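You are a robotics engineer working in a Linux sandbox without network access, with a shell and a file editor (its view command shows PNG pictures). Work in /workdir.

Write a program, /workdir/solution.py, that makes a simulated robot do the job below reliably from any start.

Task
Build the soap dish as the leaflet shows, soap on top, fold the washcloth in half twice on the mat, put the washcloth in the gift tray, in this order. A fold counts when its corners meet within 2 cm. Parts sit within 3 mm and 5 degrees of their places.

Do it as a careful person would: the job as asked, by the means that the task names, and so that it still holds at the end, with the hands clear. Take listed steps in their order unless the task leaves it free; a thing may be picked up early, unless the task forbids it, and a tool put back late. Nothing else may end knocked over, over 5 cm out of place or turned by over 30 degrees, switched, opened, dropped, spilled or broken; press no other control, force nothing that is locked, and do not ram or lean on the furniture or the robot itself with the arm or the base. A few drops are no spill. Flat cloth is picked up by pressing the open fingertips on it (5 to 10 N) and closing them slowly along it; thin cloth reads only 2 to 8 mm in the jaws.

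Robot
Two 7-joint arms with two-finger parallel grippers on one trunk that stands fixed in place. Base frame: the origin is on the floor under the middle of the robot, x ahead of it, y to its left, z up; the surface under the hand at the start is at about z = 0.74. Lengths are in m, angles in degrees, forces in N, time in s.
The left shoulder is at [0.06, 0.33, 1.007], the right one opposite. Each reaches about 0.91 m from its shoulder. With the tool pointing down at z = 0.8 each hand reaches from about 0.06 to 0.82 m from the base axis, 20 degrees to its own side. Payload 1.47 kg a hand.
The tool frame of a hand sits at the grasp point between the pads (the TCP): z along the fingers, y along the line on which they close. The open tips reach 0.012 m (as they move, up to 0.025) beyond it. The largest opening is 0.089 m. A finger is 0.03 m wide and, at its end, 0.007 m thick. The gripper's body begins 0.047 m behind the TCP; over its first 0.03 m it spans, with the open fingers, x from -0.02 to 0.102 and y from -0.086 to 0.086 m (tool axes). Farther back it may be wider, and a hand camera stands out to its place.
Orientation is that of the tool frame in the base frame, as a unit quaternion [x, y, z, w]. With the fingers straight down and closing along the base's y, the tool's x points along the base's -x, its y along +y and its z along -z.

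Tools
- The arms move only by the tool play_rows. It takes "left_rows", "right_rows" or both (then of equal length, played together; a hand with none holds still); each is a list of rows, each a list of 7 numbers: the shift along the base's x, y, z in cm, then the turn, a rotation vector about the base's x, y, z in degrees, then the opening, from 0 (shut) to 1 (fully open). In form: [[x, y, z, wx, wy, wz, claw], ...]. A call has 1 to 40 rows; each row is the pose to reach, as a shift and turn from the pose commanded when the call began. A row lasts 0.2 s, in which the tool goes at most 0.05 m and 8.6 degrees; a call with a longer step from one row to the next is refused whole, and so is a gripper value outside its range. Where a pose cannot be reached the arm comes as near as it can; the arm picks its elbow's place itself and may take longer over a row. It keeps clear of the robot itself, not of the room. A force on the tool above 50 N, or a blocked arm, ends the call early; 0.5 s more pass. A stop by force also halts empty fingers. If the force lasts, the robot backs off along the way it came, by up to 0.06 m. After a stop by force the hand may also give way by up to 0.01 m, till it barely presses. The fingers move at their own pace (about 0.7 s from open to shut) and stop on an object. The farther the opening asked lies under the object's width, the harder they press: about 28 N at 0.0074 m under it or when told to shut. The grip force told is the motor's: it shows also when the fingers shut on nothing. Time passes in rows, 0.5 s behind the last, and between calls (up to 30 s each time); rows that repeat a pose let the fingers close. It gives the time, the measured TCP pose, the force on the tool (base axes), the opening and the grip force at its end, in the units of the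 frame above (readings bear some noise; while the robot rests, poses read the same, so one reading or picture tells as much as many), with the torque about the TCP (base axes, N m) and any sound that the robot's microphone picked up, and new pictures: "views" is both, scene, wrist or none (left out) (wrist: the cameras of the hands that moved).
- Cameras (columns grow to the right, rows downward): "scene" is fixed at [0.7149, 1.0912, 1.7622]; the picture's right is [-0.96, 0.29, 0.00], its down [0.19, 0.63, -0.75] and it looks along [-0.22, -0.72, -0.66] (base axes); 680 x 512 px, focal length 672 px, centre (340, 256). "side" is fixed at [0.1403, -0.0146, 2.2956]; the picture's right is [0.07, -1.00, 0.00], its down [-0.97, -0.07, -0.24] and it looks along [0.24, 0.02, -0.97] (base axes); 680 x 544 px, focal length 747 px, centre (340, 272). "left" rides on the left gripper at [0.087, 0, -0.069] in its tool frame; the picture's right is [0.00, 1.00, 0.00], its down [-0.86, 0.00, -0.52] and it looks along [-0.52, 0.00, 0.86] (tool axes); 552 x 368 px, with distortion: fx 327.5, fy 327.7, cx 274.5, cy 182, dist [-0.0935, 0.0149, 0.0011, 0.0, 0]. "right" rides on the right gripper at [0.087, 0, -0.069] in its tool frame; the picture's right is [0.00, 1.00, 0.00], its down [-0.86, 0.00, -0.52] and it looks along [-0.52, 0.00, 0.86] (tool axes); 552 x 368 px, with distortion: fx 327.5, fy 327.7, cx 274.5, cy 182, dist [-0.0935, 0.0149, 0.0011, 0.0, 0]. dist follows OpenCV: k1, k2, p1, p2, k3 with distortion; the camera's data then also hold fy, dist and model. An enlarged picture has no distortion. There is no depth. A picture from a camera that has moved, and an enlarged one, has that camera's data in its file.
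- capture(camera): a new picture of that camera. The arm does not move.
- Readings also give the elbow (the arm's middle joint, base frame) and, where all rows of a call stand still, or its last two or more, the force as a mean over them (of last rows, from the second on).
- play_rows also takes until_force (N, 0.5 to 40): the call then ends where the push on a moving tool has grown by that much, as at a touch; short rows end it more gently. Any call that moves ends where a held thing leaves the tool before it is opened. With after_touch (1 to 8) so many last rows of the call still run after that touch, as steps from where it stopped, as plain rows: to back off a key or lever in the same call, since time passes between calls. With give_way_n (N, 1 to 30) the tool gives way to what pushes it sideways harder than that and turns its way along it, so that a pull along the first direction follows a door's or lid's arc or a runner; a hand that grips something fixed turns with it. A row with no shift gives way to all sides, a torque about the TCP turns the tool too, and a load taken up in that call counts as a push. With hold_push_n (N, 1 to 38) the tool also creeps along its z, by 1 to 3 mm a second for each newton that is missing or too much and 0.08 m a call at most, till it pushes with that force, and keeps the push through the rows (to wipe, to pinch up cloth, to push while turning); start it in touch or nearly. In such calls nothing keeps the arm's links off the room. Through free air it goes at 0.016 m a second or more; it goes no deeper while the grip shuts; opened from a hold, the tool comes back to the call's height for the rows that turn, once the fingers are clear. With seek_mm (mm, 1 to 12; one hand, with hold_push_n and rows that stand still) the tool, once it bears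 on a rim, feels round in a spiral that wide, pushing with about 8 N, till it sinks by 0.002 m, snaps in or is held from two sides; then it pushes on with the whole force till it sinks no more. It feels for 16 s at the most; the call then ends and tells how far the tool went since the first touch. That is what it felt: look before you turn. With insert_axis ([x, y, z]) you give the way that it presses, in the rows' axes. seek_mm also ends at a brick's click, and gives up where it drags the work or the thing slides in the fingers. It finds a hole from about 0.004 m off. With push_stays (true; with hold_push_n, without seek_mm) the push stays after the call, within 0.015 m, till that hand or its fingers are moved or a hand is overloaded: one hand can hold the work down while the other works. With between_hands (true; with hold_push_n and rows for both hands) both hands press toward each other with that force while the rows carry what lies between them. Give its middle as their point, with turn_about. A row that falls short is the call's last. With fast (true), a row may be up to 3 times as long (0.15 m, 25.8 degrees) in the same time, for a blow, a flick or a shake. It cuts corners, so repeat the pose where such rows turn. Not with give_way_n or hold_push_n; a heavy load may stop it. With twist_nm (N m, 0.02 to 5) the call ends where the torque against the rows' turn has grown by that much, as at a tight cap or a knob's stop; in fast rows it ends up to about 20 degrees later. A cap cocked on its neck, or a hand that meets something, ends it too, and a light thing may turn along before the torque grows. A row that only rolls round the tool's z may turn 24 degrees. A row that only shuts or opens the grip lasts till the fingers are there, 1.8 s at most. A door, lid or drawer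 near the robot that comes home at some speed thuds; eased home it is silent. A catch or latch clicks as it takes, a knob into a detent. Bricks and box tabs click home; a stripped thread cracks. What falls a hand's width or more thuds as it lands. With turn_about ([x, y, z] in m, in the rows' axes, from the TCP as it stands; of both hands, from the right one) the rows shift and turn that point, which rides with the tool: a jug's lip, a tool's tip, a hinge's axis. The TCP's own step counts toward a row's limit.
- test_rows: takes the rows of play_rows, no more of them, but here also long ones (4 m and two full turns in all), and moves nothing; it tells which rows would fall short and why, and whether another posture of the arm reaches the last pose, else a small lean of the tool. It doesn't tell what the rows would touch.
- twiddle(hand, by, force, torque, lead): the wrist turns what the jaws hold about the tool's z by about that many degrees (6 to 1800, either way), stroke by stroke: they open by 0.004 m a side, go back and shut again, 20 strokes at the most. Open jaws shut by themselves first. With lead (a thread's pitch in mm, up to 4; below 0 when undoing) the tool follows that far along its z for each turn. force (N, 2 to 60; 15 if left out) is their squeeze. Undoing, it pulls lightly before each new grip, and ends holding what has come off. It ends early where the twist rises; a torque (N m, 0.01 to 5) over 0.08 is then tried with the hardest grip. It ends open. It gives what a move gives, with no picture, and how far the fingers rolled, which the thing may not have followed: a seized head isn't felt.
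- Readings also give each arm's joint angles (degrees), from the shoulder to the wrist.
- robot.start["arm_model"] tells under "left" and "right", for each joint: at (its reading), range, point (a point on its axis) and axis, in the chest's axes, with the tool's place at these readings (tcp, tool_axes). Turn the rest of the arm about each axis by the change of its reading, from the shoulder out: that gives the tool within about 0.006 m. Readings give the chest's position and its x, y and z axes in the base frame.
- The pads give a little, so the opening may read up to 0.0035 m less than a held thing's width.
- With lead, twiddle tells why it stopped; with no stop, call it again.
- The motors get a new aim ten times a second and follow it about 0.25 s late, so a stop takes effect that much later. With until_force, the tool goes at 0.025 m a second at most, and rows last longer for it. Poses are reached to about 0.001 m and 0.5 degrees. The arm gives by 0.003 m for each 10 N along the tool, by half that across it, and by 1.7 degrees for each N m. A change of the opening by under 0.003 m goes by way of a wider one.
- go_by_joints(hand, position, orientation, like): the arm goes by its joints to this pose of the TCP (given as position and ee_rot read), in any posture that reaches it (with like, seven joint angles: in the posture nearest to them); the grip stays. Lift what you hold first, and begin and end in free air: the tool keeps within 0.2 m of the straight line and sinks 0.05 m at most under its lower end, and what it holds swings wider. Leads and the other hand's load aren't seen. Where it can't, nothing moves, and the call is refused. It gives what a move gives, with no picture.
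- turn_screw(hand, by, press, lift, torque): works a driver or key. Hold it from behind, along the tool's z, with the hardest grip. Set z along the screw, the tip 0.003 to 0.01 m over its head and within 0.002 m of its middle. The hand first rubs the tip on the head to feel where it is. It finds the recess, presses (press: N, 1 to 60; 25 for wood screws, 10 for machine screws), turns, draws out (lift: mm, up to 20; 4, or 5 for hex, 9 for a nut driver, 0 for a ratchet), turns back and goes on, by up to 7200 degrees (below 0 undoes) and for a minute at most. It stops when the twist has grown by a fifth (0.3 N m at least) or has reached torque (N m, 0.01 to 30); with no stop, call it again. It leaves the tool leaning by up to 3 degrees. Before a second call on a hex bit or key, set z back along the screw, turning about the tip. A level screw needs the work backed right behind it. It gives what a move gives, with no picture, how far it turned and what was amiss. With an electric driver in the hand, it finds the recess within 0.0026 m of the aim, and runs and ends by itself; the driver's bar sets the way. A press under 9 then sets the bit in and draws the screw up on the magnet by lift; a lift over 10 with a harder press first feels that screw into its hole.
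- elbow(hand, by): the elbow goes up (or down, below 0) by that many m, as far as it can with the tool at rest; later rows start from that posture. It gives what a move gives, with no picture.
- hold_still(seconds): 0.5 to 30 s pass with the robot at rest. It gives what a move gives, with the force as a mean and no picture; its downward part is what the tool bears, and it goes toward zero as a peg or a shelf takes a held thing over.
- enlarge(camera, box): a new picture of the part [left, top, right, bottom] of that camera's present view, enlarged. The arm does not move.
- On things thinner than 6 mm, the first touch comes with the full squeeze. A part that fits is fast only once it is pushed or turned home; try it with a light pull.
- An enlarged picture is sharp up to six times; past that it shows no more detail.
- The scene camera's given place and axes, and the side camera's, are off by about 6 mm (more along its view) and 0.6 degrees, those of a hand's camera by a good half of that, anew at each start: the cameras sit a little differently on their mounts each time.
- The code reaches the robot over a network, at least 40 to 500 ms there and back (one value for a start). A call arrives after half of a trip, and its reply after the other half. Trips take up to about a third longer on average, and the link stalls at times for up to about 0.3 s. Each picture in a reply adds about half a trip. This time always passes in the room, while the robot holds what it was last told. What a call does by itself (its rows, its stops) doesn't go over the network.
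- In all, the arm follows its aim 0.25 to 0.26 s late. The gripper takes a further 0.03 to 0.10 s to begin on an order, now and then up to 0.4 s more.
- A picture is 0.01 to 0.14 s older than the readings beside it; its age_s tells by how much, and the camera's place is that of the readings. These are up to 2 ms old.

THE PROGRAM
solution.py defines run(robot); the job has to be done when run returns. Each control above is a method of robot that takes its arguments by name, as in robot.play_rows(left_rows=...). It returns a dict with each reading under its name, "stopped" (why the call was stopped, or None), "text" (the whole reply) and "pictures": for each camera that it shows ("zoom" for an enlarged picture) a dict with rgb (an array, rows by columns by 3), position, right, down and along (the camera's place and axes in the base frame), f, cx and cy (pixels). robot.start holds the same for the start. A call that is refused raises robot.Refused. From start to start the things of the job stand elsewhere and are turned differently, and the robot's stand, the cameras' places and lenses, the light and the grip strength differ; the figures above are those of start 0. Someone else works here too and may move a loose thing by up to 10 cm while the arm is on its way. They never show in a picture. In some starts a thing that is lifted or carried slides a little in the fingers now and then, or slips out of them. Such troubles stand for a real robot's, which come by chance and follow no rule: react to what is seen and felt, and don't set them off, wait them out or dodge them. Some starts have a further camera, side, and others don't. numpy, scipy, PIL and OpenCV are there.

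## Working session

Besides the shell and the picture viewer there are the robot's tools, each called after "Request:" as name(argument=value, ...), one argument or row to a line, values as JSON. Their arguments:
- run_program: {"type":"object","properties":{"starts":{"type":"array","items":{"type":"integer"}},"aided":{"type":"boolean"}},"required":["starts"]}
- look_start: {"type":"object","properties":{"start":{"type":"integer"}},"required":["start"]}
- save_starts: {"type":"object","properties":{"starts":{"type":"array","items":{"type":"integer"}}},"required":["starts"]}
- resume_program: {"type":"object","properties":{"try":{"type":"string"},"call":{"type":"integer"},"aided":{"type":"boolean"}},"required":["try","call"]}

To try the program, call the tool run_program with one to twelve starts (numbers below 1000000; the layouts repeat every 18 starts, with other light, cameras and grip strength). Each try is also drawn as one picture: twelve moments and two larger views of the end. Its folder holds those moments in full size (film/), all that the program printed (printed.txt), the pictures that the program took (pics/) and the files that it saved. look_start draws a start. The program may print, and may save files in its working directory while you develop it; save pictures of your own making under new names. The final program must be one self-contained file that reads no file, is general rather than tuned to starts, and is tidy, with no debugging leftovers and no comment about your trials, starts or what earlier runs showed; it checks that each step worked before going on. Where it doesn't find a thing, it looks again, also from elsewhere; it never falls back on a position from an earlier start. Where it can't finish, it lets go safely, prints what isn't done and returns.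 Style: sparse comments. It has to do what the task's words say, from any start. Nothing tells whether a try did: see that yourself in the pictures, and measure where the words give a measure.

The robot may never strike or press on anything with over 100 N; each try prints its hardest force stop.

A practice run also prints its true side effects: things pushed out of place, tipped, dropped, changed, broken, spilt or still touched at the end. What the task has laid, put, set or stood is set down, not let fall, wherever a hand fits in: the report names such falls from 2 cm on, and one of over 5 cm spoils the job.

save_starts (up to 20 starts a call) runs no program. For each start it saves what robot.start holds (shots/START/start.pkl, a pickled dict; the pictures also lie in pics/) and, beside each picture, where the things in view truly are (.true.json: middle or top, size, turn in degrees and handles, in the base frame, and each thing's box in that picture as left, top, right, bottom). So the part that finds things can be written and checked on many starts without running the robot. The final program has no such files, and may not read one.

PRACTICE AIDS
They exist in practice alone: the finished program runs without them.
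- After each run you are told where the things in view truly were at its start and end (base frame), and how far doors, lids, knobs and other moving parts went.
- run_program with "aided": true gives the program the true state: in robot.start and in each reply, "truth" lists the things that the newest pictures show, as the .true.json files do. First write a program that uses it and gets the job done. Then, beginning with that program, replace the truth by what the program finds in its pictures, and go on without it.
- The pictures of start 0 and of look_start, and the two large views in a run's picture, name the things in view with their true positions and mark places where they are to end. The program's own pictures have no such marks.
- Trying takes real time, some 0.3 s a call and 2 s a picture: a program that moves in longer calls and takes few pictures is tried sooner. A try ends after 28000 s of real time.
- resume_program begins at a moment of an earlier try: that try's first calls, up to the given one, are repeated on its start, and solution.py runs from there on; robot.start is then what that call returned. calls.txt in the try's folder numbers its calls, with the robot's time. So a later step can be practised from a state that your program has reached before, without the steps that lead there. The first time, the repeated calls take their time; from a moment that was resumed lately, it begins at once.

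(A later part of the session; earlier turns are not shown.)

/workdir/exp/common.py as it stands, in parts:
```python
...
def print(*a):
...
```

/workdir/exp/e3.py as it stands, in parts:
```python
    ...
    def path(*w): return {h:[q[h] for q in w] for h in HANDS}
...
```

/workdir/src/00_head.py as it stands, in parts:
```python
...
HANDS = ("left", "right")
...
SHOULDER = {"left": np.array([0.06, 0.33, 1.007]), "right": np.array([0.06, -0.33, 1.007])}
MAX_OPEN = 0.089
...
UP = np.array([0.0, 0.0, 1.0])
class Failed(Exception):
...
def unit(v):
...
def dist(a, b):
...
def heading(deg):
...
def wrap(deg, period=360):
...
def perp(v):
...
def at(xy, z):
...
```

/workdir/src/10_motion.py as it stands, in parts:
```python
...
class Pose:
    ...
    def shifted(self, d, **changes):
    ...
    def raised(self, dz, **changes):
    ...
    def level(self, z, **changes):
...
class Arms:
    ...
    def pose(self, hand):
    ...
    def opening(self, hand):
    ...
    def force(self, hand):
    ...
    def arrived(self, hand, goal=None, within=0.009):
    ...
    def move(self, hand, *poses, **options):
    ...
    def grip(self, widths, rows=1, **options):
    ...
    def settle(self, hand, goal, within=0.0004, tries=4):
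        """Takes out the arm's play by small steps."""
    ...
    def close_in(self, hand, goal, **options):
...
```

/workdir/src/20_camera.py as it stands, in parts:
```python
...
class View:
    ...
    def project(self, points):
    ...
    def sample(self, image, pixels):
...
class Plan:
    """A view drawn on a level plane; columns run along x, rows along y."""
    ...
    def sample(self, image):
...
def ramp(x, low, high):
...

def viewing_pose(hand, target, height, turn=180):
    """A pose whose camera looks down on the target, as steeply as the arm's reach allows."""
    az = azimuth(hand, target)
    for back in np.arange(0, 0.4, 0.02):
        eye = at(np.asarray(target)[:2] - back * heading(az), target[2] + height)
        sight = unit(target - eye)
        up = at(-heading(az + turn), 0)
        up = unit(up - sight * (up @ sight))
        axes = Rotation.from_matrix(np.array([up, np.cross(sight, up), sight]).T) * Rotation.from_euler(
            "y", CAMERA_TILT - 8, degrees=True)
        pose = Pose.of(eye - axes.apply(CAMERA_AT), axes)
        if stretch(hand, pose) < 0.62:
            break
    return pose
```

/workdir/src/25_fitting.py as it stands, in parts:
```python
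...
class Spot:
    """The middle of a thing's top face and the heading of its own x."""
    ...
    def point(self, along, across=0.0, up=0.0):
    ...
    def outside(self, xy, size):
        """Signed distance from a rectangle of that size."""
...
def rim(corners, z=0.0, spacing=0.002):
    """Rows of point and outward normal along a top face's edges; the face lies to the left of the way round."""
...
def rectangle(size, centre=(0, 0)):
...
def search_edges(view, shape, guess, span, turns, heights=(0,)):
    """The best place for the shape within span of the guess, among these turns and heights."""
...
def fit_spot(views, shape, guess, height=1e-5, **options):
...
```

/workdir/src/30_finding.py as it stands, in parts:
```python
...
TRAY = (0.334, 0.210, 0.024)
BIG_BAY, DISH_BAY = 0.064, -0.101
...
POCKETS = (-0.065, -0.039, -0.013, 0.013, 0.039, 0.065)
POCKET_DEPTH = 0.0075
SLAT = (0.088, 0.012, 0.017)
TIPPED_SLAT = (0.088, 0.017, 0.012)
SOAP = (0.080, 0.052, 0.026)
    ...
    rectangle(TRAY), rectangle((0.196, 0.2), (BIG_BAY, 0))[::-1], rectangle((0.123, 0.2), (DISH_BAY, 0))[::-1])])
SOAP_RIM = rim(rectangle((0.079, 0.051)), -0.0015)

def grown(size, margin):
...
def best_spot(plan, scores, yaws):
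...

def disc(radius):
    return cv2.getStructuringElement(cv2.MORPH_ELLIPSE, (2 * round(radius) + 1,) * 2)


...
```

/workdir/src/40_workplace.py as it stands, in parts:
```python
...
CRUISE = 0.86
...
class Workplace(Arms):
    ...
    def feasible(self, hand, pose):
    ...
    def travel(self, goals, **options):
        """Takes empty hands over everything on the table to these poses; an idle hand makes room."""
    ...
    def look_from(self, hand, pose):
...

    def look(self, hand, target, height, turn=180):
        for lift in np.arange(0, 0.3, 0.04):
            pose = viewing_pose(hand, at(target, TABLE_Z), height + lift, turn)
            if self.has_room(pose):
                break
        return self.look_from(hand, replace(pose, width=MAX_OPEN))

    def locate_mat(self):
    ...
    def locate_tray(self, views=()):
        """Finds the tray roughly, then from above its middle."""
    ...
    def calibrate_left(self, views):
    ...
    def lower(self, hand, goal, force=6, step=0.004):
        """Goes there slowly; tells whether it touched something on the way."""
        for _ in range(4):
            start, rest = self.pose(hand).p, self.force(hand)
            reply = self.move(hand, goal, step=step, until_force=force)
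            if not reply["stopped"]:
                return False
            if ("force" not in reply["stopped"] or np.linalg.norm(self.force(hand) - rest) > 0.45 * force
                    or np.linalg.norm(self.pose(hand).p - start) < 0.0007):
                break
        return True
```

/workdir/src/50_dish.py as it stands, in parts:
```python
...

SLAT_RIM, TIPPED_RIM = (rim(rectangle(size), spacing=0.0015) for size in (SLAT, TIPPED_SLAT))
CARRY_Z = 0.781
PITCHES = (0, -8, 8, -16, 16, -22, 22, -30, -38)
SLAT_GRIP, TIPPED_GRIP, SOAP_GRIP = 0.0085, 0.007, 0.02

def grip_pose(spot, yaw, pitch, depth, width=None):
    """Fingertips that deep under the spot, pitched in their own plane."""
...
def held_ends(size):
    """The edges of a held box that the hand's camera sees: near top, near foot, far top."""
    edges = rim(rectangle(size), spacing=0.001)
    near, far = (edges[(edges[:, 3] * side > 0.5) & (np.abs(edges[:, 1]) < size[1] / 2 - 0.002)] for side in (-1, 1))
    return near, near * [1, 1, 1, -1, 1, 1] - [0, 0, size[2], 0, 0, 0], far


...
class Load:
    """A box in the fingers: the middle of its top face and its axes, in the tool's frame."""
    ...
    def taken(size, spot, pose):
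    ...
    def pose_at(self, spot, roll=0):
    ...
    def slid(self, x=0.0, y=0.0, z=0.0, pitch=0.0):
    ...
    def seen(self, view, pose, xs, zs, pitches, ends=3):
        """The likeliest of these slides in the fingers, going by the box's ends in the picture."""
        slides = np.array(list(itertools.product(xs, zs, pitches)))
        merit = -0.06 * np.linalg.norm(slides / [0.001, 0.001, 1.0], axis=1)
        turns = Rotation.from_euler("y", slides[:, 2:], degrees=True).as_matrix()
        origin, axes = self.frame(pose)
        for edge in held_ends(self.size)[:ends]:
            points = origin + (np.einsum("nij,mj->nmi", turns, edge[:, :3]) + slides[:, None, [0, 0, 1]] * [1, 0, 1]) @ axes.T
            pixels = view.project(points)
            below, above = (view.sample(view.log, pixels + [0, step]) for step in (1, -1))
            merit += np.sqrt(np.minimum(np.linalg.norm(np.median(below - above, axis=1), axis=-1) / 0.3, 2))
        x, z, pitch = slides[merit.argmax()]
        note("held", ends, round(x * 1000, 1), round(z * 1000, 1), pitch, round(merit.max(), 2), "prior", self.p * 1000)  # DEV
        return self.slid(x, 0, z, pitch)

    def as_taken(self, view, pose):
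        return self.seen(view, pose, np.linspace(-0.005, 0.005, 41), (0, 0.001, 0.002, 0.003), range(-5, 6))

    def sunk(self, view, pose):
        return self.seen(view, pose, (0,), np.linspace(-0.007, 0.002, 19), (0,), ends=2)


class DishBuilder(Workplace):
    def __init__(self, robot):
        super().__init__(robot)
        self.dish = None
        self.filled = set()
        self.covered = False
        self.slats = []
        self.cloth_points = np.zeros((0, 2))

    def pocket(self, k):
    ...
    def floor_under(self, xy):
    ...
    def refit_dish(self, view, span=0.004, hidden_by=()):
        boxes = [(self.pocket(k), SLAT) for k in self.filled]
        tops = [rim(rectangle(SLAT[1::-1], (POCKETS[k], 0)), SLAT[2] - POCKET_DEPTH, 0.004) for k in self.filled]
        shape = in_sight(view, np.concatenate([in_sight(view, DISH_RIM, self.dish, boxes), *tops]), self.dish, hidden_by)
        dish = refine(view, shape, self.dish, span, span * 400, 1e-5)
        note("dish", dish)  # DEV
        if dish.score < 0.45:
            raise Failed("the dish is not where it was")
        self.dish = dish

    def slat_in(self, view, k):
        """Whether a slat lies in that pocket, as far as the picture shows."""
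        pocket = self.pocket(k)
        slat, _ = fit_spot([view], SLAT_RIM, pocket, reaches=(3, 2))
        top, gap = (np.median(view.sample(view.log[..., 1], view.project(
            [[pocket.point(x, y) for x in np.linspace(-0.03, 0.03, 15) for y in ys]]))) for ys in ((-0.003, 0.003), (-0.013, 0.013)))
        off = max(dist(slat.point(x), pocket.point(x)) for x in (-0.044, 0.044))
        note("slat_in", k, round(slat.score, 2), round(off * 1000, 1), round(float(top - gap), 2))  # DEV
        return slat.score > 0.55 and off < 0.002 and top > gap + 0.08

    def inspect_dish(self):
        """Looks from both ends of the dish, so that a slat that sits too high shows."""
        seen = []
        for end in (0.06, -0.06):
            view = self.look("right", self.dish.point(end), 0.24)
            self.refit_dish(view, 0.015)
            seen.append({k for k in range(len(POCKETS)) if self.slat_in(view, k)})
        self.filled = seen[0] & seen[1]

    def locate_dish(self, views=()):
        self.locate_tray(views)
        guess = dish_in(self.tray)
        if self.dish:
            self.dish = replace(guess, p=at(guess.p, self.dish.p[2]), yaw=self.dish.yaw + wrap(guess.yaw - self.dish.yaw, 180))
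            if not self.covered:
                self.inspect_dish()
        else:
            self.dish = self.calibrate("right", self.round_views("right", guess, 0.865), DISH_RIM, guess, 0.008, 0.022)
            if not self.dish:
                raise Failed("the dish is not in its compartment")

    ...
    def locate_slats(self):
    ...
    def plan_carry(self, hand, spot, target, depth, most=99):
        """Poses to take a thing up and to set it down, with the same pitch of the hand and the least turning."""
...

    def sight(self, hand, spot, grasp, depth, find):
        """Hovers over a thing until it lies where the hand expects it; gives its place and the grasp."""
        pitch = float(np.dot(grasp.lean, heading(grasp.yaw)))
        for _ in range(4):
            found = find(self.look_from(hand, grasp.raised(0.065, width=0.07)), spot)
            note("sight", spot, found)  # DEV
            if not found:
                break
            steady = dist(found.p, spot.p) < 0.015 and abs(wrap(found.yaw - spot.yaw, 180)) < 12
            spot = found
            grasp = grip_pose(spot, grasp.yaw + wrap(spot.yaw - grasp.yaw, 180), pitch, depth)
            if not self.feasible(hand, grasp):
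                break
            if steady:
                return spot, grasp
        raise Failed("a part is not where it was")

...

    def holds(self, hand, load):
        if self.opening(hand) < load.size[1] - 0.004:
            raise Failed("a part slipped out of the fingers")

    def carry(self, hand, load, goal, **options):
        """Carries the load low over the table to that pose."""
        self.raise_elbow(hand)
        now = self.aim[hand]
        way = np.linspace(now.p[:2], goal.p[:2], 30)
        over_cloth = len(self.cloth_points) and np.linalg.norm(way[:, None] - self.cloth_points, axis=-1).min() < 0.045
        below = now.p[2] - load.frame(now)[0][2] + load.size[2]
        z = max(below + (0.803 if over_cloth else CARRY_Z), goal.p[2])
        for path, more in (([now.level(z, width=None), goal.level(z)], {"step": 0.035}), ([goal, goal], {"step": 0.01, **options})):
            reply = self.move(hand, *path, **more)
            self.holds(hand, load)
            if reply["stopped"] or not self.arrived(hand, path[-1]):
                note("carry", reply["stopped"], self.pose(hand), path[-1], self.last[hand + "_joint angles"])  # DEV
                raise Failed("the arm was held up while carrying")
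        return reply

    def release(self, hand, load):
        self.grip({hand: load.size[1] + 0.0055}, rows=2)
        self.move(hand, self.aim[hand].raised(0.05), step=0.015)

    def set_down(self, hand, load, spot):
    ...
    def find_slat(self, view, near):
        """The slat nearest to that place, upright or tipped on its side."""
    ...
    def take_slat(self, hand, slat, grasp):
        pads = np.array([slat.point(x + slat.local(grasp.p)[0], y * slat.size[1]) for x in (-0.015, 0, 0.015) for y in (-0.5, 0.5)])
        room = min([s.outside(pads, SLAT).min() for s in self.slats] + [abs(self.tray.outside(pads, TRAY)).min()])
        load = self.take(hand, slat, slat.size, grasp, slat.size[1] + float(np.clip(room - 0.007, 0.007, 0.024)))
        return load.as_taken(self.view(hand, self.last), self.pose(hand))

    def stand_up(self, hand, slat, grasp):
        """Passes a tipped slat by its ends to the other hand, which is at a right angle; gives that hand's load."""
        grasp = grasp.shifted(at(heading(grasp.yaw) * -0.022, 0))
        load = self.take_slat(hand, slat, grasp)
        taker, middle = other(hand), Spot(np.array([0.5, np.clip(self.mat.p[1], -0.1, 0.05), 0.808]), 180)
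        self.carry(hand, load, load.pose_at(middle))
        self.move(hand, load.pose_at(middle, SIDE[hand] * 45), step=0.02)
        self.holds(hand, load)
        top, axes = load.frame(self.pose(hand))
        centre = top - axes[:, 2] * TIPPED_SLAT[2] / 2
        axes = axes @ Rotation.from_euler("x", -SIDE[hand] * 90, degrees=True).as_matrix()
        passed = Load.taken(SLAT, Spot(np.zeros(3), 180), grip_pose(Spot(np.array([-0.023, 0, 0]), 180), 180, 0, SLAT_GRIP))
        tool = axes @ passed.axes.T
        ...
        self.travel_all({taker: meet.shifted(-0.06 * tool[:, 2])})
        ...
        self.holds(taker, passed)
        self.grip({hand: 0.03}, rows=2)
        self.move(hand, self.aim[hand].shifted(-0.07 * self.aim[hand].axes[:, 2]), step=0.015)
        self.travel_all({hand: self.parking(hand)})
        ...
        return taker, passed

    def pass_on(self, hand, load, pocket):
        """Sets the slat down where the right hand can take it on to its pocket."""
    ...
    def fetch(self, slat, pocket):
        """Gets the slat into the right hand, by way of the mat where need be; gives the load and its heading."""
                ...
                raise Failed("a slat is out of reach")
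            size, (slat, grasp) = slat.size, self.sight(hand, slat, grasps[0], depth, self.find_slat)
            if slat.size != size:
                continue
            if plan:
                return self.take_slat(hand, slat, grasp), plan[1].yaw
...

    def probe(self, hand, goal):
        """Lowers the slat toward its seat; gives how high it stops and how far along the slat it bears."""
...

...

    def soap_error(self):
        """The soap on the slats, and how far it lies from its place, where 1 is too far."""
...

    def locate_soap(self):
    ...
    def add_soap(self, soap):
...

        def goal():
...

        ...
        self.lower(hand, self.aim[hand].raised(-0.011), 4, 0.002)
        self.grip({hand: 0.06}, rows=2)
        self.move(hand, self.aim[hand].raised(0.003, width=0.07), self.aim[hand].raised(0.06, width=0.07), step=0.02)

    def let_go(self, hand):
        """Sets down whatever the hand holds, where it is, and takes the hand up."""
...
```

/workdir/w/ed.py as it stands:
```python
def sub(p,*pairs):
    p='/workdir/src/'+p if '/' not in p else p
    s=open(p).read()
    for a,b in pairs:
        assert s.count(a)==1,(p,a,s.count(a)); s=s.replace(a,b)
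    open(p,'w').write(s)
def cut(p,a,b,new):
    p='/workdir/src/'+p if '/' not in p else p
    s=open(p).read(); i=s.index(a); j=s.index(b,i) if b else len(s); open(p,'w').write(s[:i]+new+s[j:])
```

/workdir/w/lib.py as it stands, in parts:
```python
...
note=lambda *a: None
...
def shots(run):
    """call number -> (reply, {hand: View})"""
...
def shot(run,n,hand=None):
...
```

View /workdir/w/a.png

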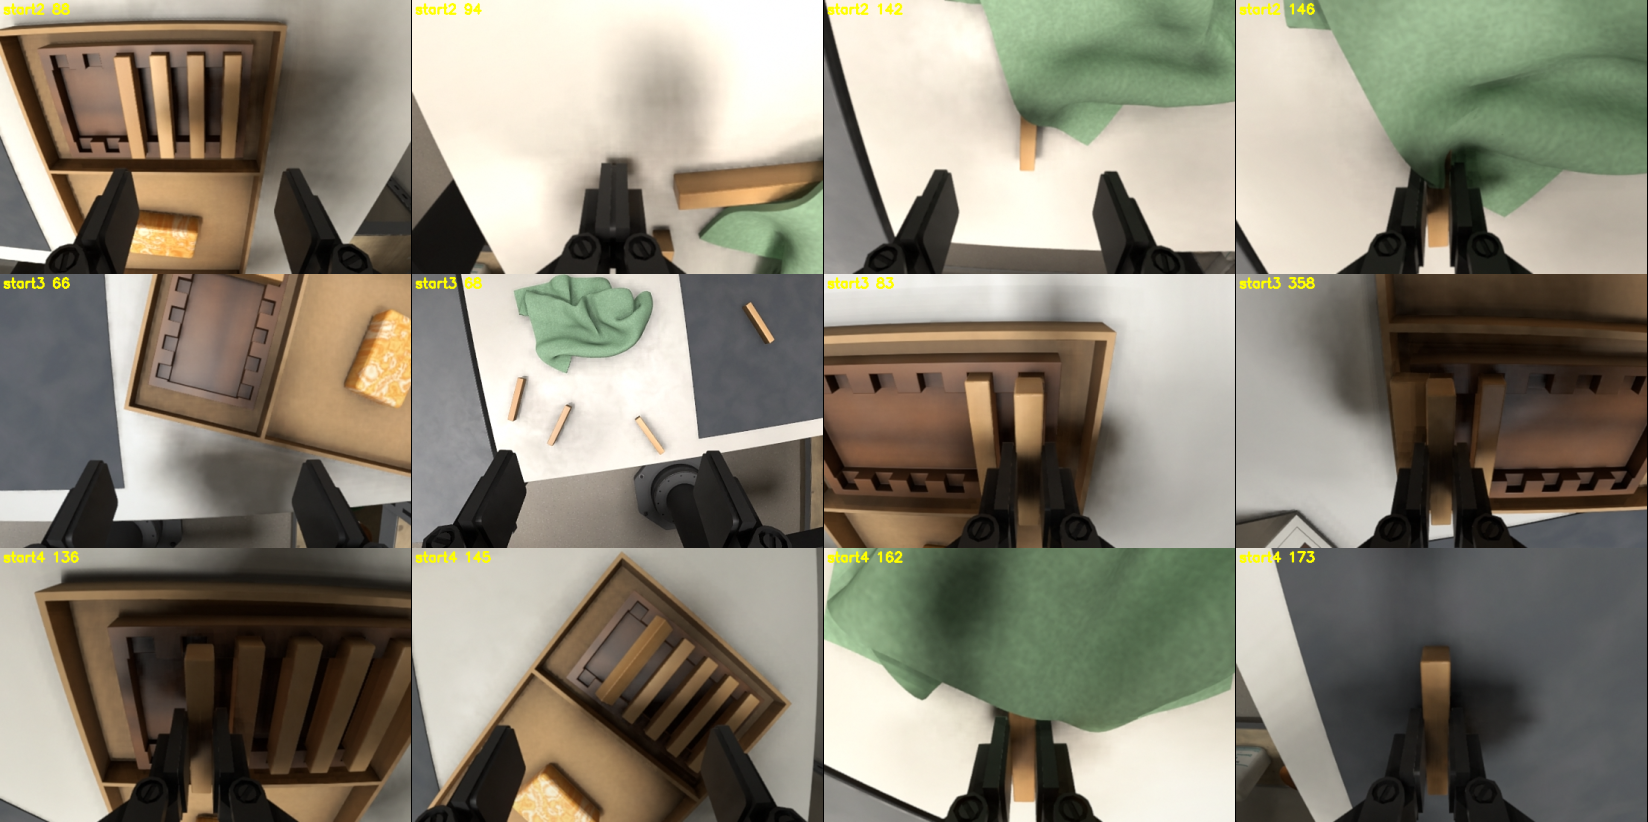

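```bash
cd /workdir && cat > w/e.py <<'EOF'
exec(open('w/ed.py').read())
sub('20_camera.py',('def viewing_pose(hand, target, height, turn=180):','def viewing_pose(hand, target, height, turn=180, aside=(0, 0)):'),
("eye = at(np.asarray(target)[:2] - back","eye = at(np.asarray(target)[:2] + aside - back"))
sub('40_workplace.py',("def look(self, hand, target, height, turn=180):","def look(self, hand, target, height, turn=180, aside=(0, 0)):"),
("height + lift, turn)","height + lift, turn, aside)"))
sub('30_finding.py',('def disc(radius):','''def find_stray(view, tray, seated):
    """The likeliest place of a slat that lies loose in the tray: a smooth, light strip with edges all round."""
    plan = Plan(view, tray.p, 0.21, 0.77)
    image = cv2.GaussianBlur(view.sample(view.log, plan.pixels), (0, 0), 0.6)
    inside = np.float32(plan.seen & (tray.outside(plan.points, TRAY) < 0.012))
    light = ramp(image[..., 1] - np.median(image[..., 1][inside > 0]), -0.45, -0.1) * inside * plan.warm
    yaws, scores = np.arange(0, 180, 3), []
    for yaw in yaws:
        turn = cv2.getRotationMatrix2D((210, 210), float(yaw), 1)
        turned, lit = (cv2.warpAffine(m, turn, (420, 420), borderMode=cv2.BORDER_REPLICATE) for m in (image, light))
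        across, along = (np.tanh(np.abs(g).mean(-1) / 0.05) for g in np.gradient(turned, axis=(0, 1)))
        sides = cv2.blur(cv2.dilate(across, np.ones((3, 1))), (76, 1))
        ends = cv2.dilate(cv2.blur(along, (1, 9)), np.ones((1, 9)))
        score = np.max([np.minimum(np.roll(sides, w, 0), np.roll(sides, -w, 0)) for w in (6, 8)], 0)
        score += 0.5 * np.minimum(np.roll(ends, 44, 1), np.roll(ends, -44, 1)) + cv2.blur(lit - across - along, (76, 5)) - 1
        score = cv2.warpAffine(score, turn, (420, 420), flags=cv2.WARP_INVERSE_MAP)
        for slat in seated:
            if abs(wrap(slat.yaw - yaw, 180)) < 5:
                score[slat.outside(plan.points, (0.03, 0.011)) < 0] = 0
        scores.append(score)
    return replace(best_spot(plan, np.array(scores), yaws), size=SLAT)


def disc(radius):'''))
sub('50_dish.py',
('''    edges = rim(rectangle(size), spacing=0.001)
''','''    edges = rim(rectangle(grown(size, -0.0003)), -0.0003, 0.001)
'''),("- [0, 0, size[2], 0, 0, 0], far","- [0, 0, size[2] - 0.0006, 0, 0, 0], far"),
('''        return self.slid(x, 0, z, pitch)

    def as_taken(self, view, pose):
        return self.seen(view, pose, np.linspace(-0.005, 0.005, 41), (0, 0.001, 0.002, 0.003), range(-5, 6))

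    def sunk(self, view, pose):
        return self.seen(view, pose, (0,), np.linspace(-0.007, 0.002, 19), (0,), ends=2)
''','''        return self.slid(x, 0, z, pitch), merit.max()

    def as_taken(self, view, pose):
        load, merit = self.seen(view, pose, np.linspace(-0.005, 0.005, 41), (0, 0.001, 0.002, 0.003), range(-5, 6))
        return load if merit > 2.2 else None

    def sunk(self, view, pose):
        return self.seen(view, pose, (0,), (0, -0.003, -0.0045, -0.006, -0.0075), (0,), ends=2)[0]
'''),
("        self.covered = False\n","        self.covered = self.doubtful = False\n        self.held = {}\n"),
('''        if dish.score < 0.45:
            raise Failed("the dish is not where it was")
''','''        if dish.score < (0.3 if dist(dish.p, self.dish.p) < 0.002 else 0.45):
            self.doubtful = True
            raise Failed("the dish is not where it was")
'''),
('''        top, gap = (np.median(view.sample(view.log[..., 1], view.project(
            [[pocket.point(x, y) for x in np.linspace(-0.03, 0.03, 15) for y in ys]]))) for ys in ((-0.003, 0.003), (-0.013, 0.013)))
''','''        top, *gaps = np.median(view.sample(view.log[..., 1], view.project(
            [[pocket.point(x, y) for x in np.linspace(-0.04, 0.04, 21)] for y in (0, -0.011, 0.011)])), axis=1)
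        gap = min(gaps)
'''),("top > gap + 0.08","top > gap + 0.12"),
('''        for end in (0.06, -0.06):
            view = self.look("right", self.dish.point(end), 0.24)
''','''        for end in (0.08, -0.08):
            view = self.look("right", self.dish.p, 0.27, aside=end * heading(self.dish.yaw))
'''),
("        self.filled = seen[0] & seen[1]\n","        self.filled = seen[0] & seen[1]\n"),
('''        self.locate_tray(views)
        guess''','''        self.locate_tray(views)
        self.doubtful = False
        guess'''))
cut('50_dish.py','    def sight','    def holds','''    def sight(self, hand, slat, grasp, depth):
        """Hovers over a slat until it lies where the hand expects it; gives its place, the grasp and the view."""
        pitch = float(np.dot(grasp.lean, heading(grasp.yaw)))
        for _ in range(4):
            view = self.look_from(hand, grasp.raised(0.065, width=0.07))
            found = self.find_slat(view, slat)
            note("sight", slat, found)  # DEV
            if not found:
                break
            steady = dist(found.p, slat.p) < 0.015 and abs(wrap(found.yaw - slat.yaw, 180)) < 12
            slat = found
            grasp = grip_pose(slat, grasp.yaw + wrap(slat.yaw - grasp.yaw, 180), pitch, depth)
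            if not self.feasible(hand, grasp):
                break
            if steady:
                return replace(slat, yaw=grasp.yaw), grasp, view
        raise Failed("a slat is not where it was")

    def take(self, hand, spot, size, grasp, width, leeway=0.003):
        self.move(hand, grasp.raised(0.035, width=width), grasp.raised(0.02))
        if self.lower(hand, grasp, step=0.005) and self.pose(hand).p[2] > grasp.p[2] + leeway:
            raise Failed("something is in the fingers' way")
        self.settle(hand, grasp.level(max(grasp.p[2], self.pose(hand).p[2] - 0.001)), 0.001, 2)
        self.move(hand, *[replace(self.aim[hand], width=w) for w in (size[1] + 0.008, size[1] + 0.002, size[1] - 0.004, 0, 0)], views="wrist")
        note("took", self.opening(hand))  # DEV
        if abs(self.opening(hand) - size[1] + 0.0005) > leeway:
            raise Failed("the grip missed")
        return Load.taken(size, spot, self.pose(hand))

''')
sub('50_dish.py',('''        if self.opening(hand) < load.size[1] - 0.004:
''','''        self.held[hand] = load
        if self.opening(hand) < load.size[1] - 0.004:
            del self.held[hand]
            self.doubtful = self.doubtful or self.tray.outside(self.pose(hand).p, TRAY) < 0.06
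'''),
('''        for path, more in (([now.level(z, width=None), goal.level(z)], {"step": 0.035}), ([goal, goal], {"step": 0.01, **options})):
''','''        for path, more in (([now.level(z, width=None), goal.level(z)], {"step": 0.035}), ([goal, goal], {"step": 0.01, **options})):
'''),
("not self.arrived(hand, path[-1]):","not self.arrived(hand, path[-1], 0.015):"),
("        self.grip({hand: load.size[1] + 0.0055}, rows=2)\n","        self.held.pop(hand, None)\n        self.grip({hand: load.size[1] + 0.0055}, rows=2)\n"),
('''        return load.as_taken(self.view(hand, self.last), self.pose(hand))
''','''        load = load.as_taken(self.view(hand, self.last), self.pose(hand))
        if not load:
            raise Failed("a slat lies badly in the fingers")
        return load

    def uncover(self, hand, slat, grasp, view):
        """Draws a slat out by its bare end if the cloth is in the fingers' way; gives its new place."""
        xs = np.arange(-0.044, 0.045, 0.004)
        cloth = view.sample(view.green, view.project([[slat.point(x, y, -0.004) for x in xs] for y in np.linspace(-0.018, 0.018, 7)])) > 0.5
        if not (cloth[3].any() or cloth[:, np.abs(xs) < 0.021].any()):
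            return None
        bare, way = max((0.004 * cloth.any(0)[::-way].argmax(), way) for way in (1, -1))
        note("uncover", bare, way)  # DEV
        out = at(heading(slat.yaw) * way, 0)
        load = self.take(hand, slat, slat.size, grasp.shifted(out * min(0.064 - bare, 0.048)), slat.size[1] + 0.012)
        self.move(hand, self.aim[hand].raised(0.002), self.aim[hand].shifted(out * (0.105 - bare) + UP * 0.002), step=0.012)
        self.release(hand, load)
        return replace(slat, p=slat.p + out * (0.105 - bare))
'''),
("        self.grip({hand: 0.03}, rows=2)\n","        self.held.pop(hand)\n        self.grip({hand: 0.03}, rows=2)\n"),
('''        for _ in range(4):
            plan = slat.size''','''        for _ in range(6):
            plan = slat.size'''),
('''            size, (slat, grasp) = slat.size, self.sight(hand, slat, grasps[0], depth, self.find_slat)
            if slat.size != size:
                continue
''','''            size, (slat, grasp, view) = slat.size, self.sight(hand, slat, grasps[0], depth)
            drawn = self.uncover(hand, slat, grasp, view)
            if drawn or slat.size != size:
                slat = drawn or slat
                continue
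'''))
cut('50_dish.py','    def probe','    def soap_error','''    def insert(self, hand, goal):
        """Lowers the slat; where it bears on the rim, rubs it round lightly. Tells whether it is home."""
        for gap in (0.006, 0.004):
            self.close_in(hand, goal.raised(POCKET_DEPTH + gap))
        self.lower(hand, self.aim[hand].raised(-POCKET_DEPTH - 0.008), 4, 0.0015)
        note("touch", np.round((self.pose(hand).p - goal.p) * 1000, 1), self.force(hand))  # DEV
        for radius in (0.0014, 0.0026):
            if not 0.0028 < self.pose(hand).p[2] - goal.p[2] < POCKET_DEPTH + 0.005:
                break
            start, turns = self.aim[hand], np.sqrt(np.linspace(0.02, 1, 24))
            spiral = [start.shifted(at(heading(720 * t) * radius * t, 0)) for t in turns]
            self.move(hand, *spiral, start, start, hold_push_n=2.5, insert_axis=[0, 0, -1])
            note("rub", np.round((self.pose(hand).p - goal.p) * 1000, 1), self.force(hand))  # DEV
        return self.pose(hand).p[2] - goal.p[2] < 0.0042

    def seat(self, k, taken, yaw):
        hand, load = "right", taken

        def place():
            return replace(self.pocket(k), yaw=yaw + wrap(self.pocket(k).yaw - yaw, 180))

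        for _ in range(2):
            view = self.view(hand, self.carry(hand, load, load.pose_at(place()).raised(POCKET_DEPTH + 0.01), views="wrist"))
            load = taken.sunk(view, self.pose(hand))
            self.refit_dish(view, hidden_by=[(load.spot(self.pose(hand)), load.size)])
            home = self.insert(hand, load.pose_at(place()))
            self.holds(hand, load)
            if home:
                break
        else:
            self.doubtful = True
            raise Failed("a slat does not go into its pocket")
        self.release(hand, load)
        aside = at(heading(self.dish.yaw) * -0.06 * np.sign(POCKETS[k]), 0.035)
        self.filled.add(k)
        view = self.view(hand, self.move(hand, *[self.aim[hand].shifted(aside, width=0.07)] * 2, views="wrist"))
        self.refit_dish(view)
        if not self.slat_in(view, k):
            self.doubtful = True
            raise Failed("a slat does not sit in its pocket")

    def clear_stray(self):
        """Takes a slat that lies loose in the tray back to the mat."""
        hand, seated = "right", [self.pocket(k) for k in self.filled]
        stray = max((find_stray(self.look(hand, self.tray.point(x), 0.3), self.tray, seated) for x in (DISH_BAY, BIG_BAY)), key=lambda s: s.score)
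        note("stray", stray)  # DEV
        if stray.score < 0.6:
            return
        views = [self.look(hand, stray.p, 0.22, aside=aside * perp(heading(stray.yaw))) for aside in (0.04, -0.04)]
        stray = measure_stray(views, stray)
        note("stray", stray, stray.size)  # DEV
        grasps = self.plan_carry(hand, stray, stray, TIPPED_GRIP)
        if grasps:
            self.doubtful = True
            self.travel({hand: grasps[0].raised(0.065, width=0.03)})
            self.take(hand, stray, stray.size, grasps[0], stray.size[1] + 0.009, leeway=0.006)
            load = Load.taken(SLAT if self.opening(hand) < 0.0145 else TIPPED_SLAT, stray, self.pose(hand))
            self.pass_on(hand, load, self.pocket(0))

    def add_slat(self):
        missing = [k for k in range(len(POCKETS)) if k not in self.filled]
        k = max(missing, key=lambda k: self.pocket(k).p @ unit(self.dish.p - SHOULDER["left"]))
        if not self.slats:
            self.locate_slats()
            if len(self.slats) < len(missing):
                self.clear_stray()
                if self.doubtful:
                    return
        if not self.slats:
            self.doubtful = True
            raise Failed("a slat is nowhere to be seen")
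        likely = sorted(self.slats, key=lambda s: -s.score)[:len(missing)]
        slat = min(likely, key=lambda s: dist(s.p, self.dish.p) - min(s.score, 0.9) + (s.outside(self.cloth_points, SLAT) < 0.005).any())
        self.slats = [s for s in self.slats if s is not slat]
        self.seat(k, *self.fetch(slat, self.pocket(k)))

''')
sub('50_dish.py',("        self.grip({hand: 0.06}, rows=2)\n","        self.held.pop(hand)\n        self.grip({hand: 0.06}, rows=2)\n"))
cut('50_dish.py','    def let_go',None,'''    def put_back(self, hand):
        """Sets what the hand holds down in a safe place."""
        load = self.held[hand]
        if load.size == SOAP:
            self.set_down(hand, load, Spot(at(self.tray.point(BIG_BAY), self.floor_under(self.tray.p) + SOAP[2]), self.aim[hand].yaw))
        else:
            self.pass_on(hand, load, self.pocket(0))

    def let_go(self, hand):
        """Frees the hand without dropping anything, and takes it up."""
        try:
            if hand in self.held:
                self.put_back(hand)
        except Failed:
            if self.held.pop(hand, None):
                self.doubtful = True
                self.lower(hand, self.aim[hand].level(0.765), 5)
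        self.grip({hand: max(self.width[hand], min(self.opening(hand) + 0.008, MAX_OPEN))})
        self.move(hand, self.aim[hand].level(max(self.aim[hand].p[2], CRUISE)))

    def build_step(self):
        """Does the next thing that the dish needs; tells whether it is finished."""
        if self.doubtful:
            self.locate_dish()
            self.slats = []
        if len(self.filled) < len(POCKETS):
            self.add_slat()
            return False
        if not self.covered:
            self.inspect_dish()
            self.covered = len(self.filled) == len(POCKETS)
            if self.covered:
                self.add_soap(self.locate_soap())
            return False
        soap, error = self.soap_error()
        if not soap:
            self.covered = False
        elif error > 1:
            self.add_soap(soap)
        return bool(soap and error <= 1)

    def build_dish(self):
        views = self.locate_mat()
        self.calibrate_left(views["left"])
        self.locate_dish(views["left"] + views["right"])
        troubles = 0
        for _ in range(24):
            try:
                if self.build_step():
                    return
            except Failed as trouble:
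                note("TROUBLE", trouble)  # DEV
                for hand in HANDS:
                    self.let_go(hand)
                self.slats, troubles = [], troubles + 1
                if troubles > MAX_TROUBLES:
                    raise
        raise Failed("the dish does not come out right")
''')
sub('50_dish.py',("CARRY_Z = 0.781\n","CARRY_Z = 0.781\nMAX_TROUBLES = 4\n"))
sub('30_finding.py',('def disc(radius):','''def measure_stray(views, stray):
    """Its height and which face is up, from two views."""
    ways = []
    for (shape, size), z in itertools.product(((SLAT_RIM, SLAT), (TIPPED_RIM, TIPPED_SLAT)), np.arange(0.756, 0.79, 0.004)):
        found = [search_edges(view, shape, replace(stray, p=at(stray.p, z)), 0.014, np.arange(-6, 7, 2)) for view in views]
        ways.append((sum(s.score for s in found) - 60 * dist(found[0].p, found[1].p), shape, replace(found[0], size=size)))
    _, shape, spot = max(ways, key=lambda way: way[0])
    return replace(fit_spot(views, shape, spot, 0.003)[0], size=spot.size)


def disc(radius):'''),("SOAP_RIM =","SLAT_RIM, TIPPED_RIM = (rim(rectangle(size), spacing=0.0015) for size in (SLAT, TIPPED_SLAT))\nSOAP_RIM ="))
sub('50_dish.py',("SLAT_RIM, TIPPED_RIM = (rim(rectangle(size), spacing=0.0015) for size in (SLAT, TIPPED_SLAT))\n",""))
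EOF
python3 w/e.py && python3 build.py exp/dev.py exp/d1.py && cat > w/t17.py <<'EOF'
exec(open('/workdir/w/lib.py').read())
import time
for run,ns in (('029_start4',(143,144,145)),('029_start3',range(560,666)),('029_start2',range(240,262)),('029_start14',(156,158)),('029_start8',(176,178))):
    run='runs/'+run; S=shots(run)
    for n in [n for n in ns if n in S]:
        if not os.path.exists(f'{run}/pics/{S[n][1]}_right.png'): continue
        v=shot(run,n,'right'); T={}
        for t in v.reply['truth']: T.setdefault(t['name'],[]).append(t)
        if 'gift tray' not in T or 'soap dish' not in T or not .95<v.origin[2]<1.2: continue
        tr=T['gift tray'][0]; d=T['soap dish'][0]
        if dist(v.origin,d['centre'])>.15: continue
        tray=Spot(np.array(tr['centre']),tr['yaw']+90); dish=Spot(np.array(d['centre']),d['yaw'])
        sl=[t for t in T['slat'] if tray.outside(t['centre'],TRAY)<0.01]
        ok=[t for t in sl if abs(t['centre'][2]-d['centre'][2]-.009)<.0015 and t['tilt']<2]
        t0=time.time(); s=find_stray(v,tray,[Spot(np.array(t['centre']),t['yaw']+90) for t in ok])
        print(run[5:],n,round(v.origin[2],2),np.round(s.p,3),s.yaw,round(s.score,2),[(t['centre'],(t['yaw']+90)%180,t['tilt']) for t in sl if t not in ok],round(time.time()-t0,1))
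EOF
python3 w/t17.py
```

```text
1407 lines
029_start4 143 1.17 [ 0.629 -0.436  0.77 ] 132.0 0.97 [([0.664, -0.395, 0.764], 137.0, 44)] 1.4
029_start4 144 0.98 [ 0.658 -0.395  0.77 ] 138.0 1.2 [([0.664, -0.395, 0.764], 137.0, 44)] 1.4
029_start4 145 0.98 [ 0.668 -0.392  0.77 ] 138.0 0.95 [([0.664, -0.395, 0.764], 137.0, 44)] 1.3
029_start2 244 1.16 [ 0.627 -0.311  0.77 ] 3.0 1.33 [([0.626, -0.312, 0.765], 3.0, 5)] 1.3
029_start2 245 0.98 [ 0.629 -0.309  0.77 ] 0.0 1.35 [([0.626, -0.312, 0.765], 3.0, 5)] 1.6
029_start2 246 0.98 [ 0.629 -0.311  0.77 ] 3.0 1.32 [([0.626, -0.312, 0.765], 3.0, 5)] 1.5
029_start2 260 1.16 [ 0.625 -0.311  0.77 ] 3.0 1.32 [([0.626, -0.312, 0.765], 3.0, 5)] 1.4
029_start2 261 0.98 [ 0.629 -0.309  0.77 ] 0.0 1.35 [([0.626, -0.312, 0.765], 3.0, 5)] 1.2
029_start14 156 1.17 [ 0.405 -0.553  0.77 ] 99.0 0.97 [] 1.6
029_start14 158 0.99 [ 0.458 -0.553  0.77 ] 99.0 0.98 [] 1.4
029_start8 178 0.98 [ 0.5   -0.299  0.77 ] 129.0 0.87 [] 1.4
```

```bash
cd /workdir && wc -l src/* exp/* && ls runs | tail -20
```

```text
   49 src/00_head.py
  186 src/10_motion.py
  126 src/20_camera.py
  161 src/25_fitting.py
  169 src/30_finding.py
  156 src/40_workplace.py
  511 src/50_dish.py
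   88 exp/common.py
    5 exp/d1.py
   28 exp/dev.py
   36 exp/e1.py
   24 exp/e10.py
   28 exp/e11.py
   33 exp/e12.py
   14 exp/e13.py
   27 exp/e2.py
   30 exp/e3.py
   32 exp/e4.py
   21 exp/e5.py
   19 exp/e6.py
   20 exp/e7.py
   24 exp/e8.py
   26 exp/e9.py
 1813 total
026_start7
026_start9
027_start0
027_start5
028_start1
028_start12
028_start2
028_start3
028_start4
028_start5
028_start6
028_start7
029_start11
029_start14
029_start2
029_start3
029_start4
029_start5
029_start8
029_start9
```

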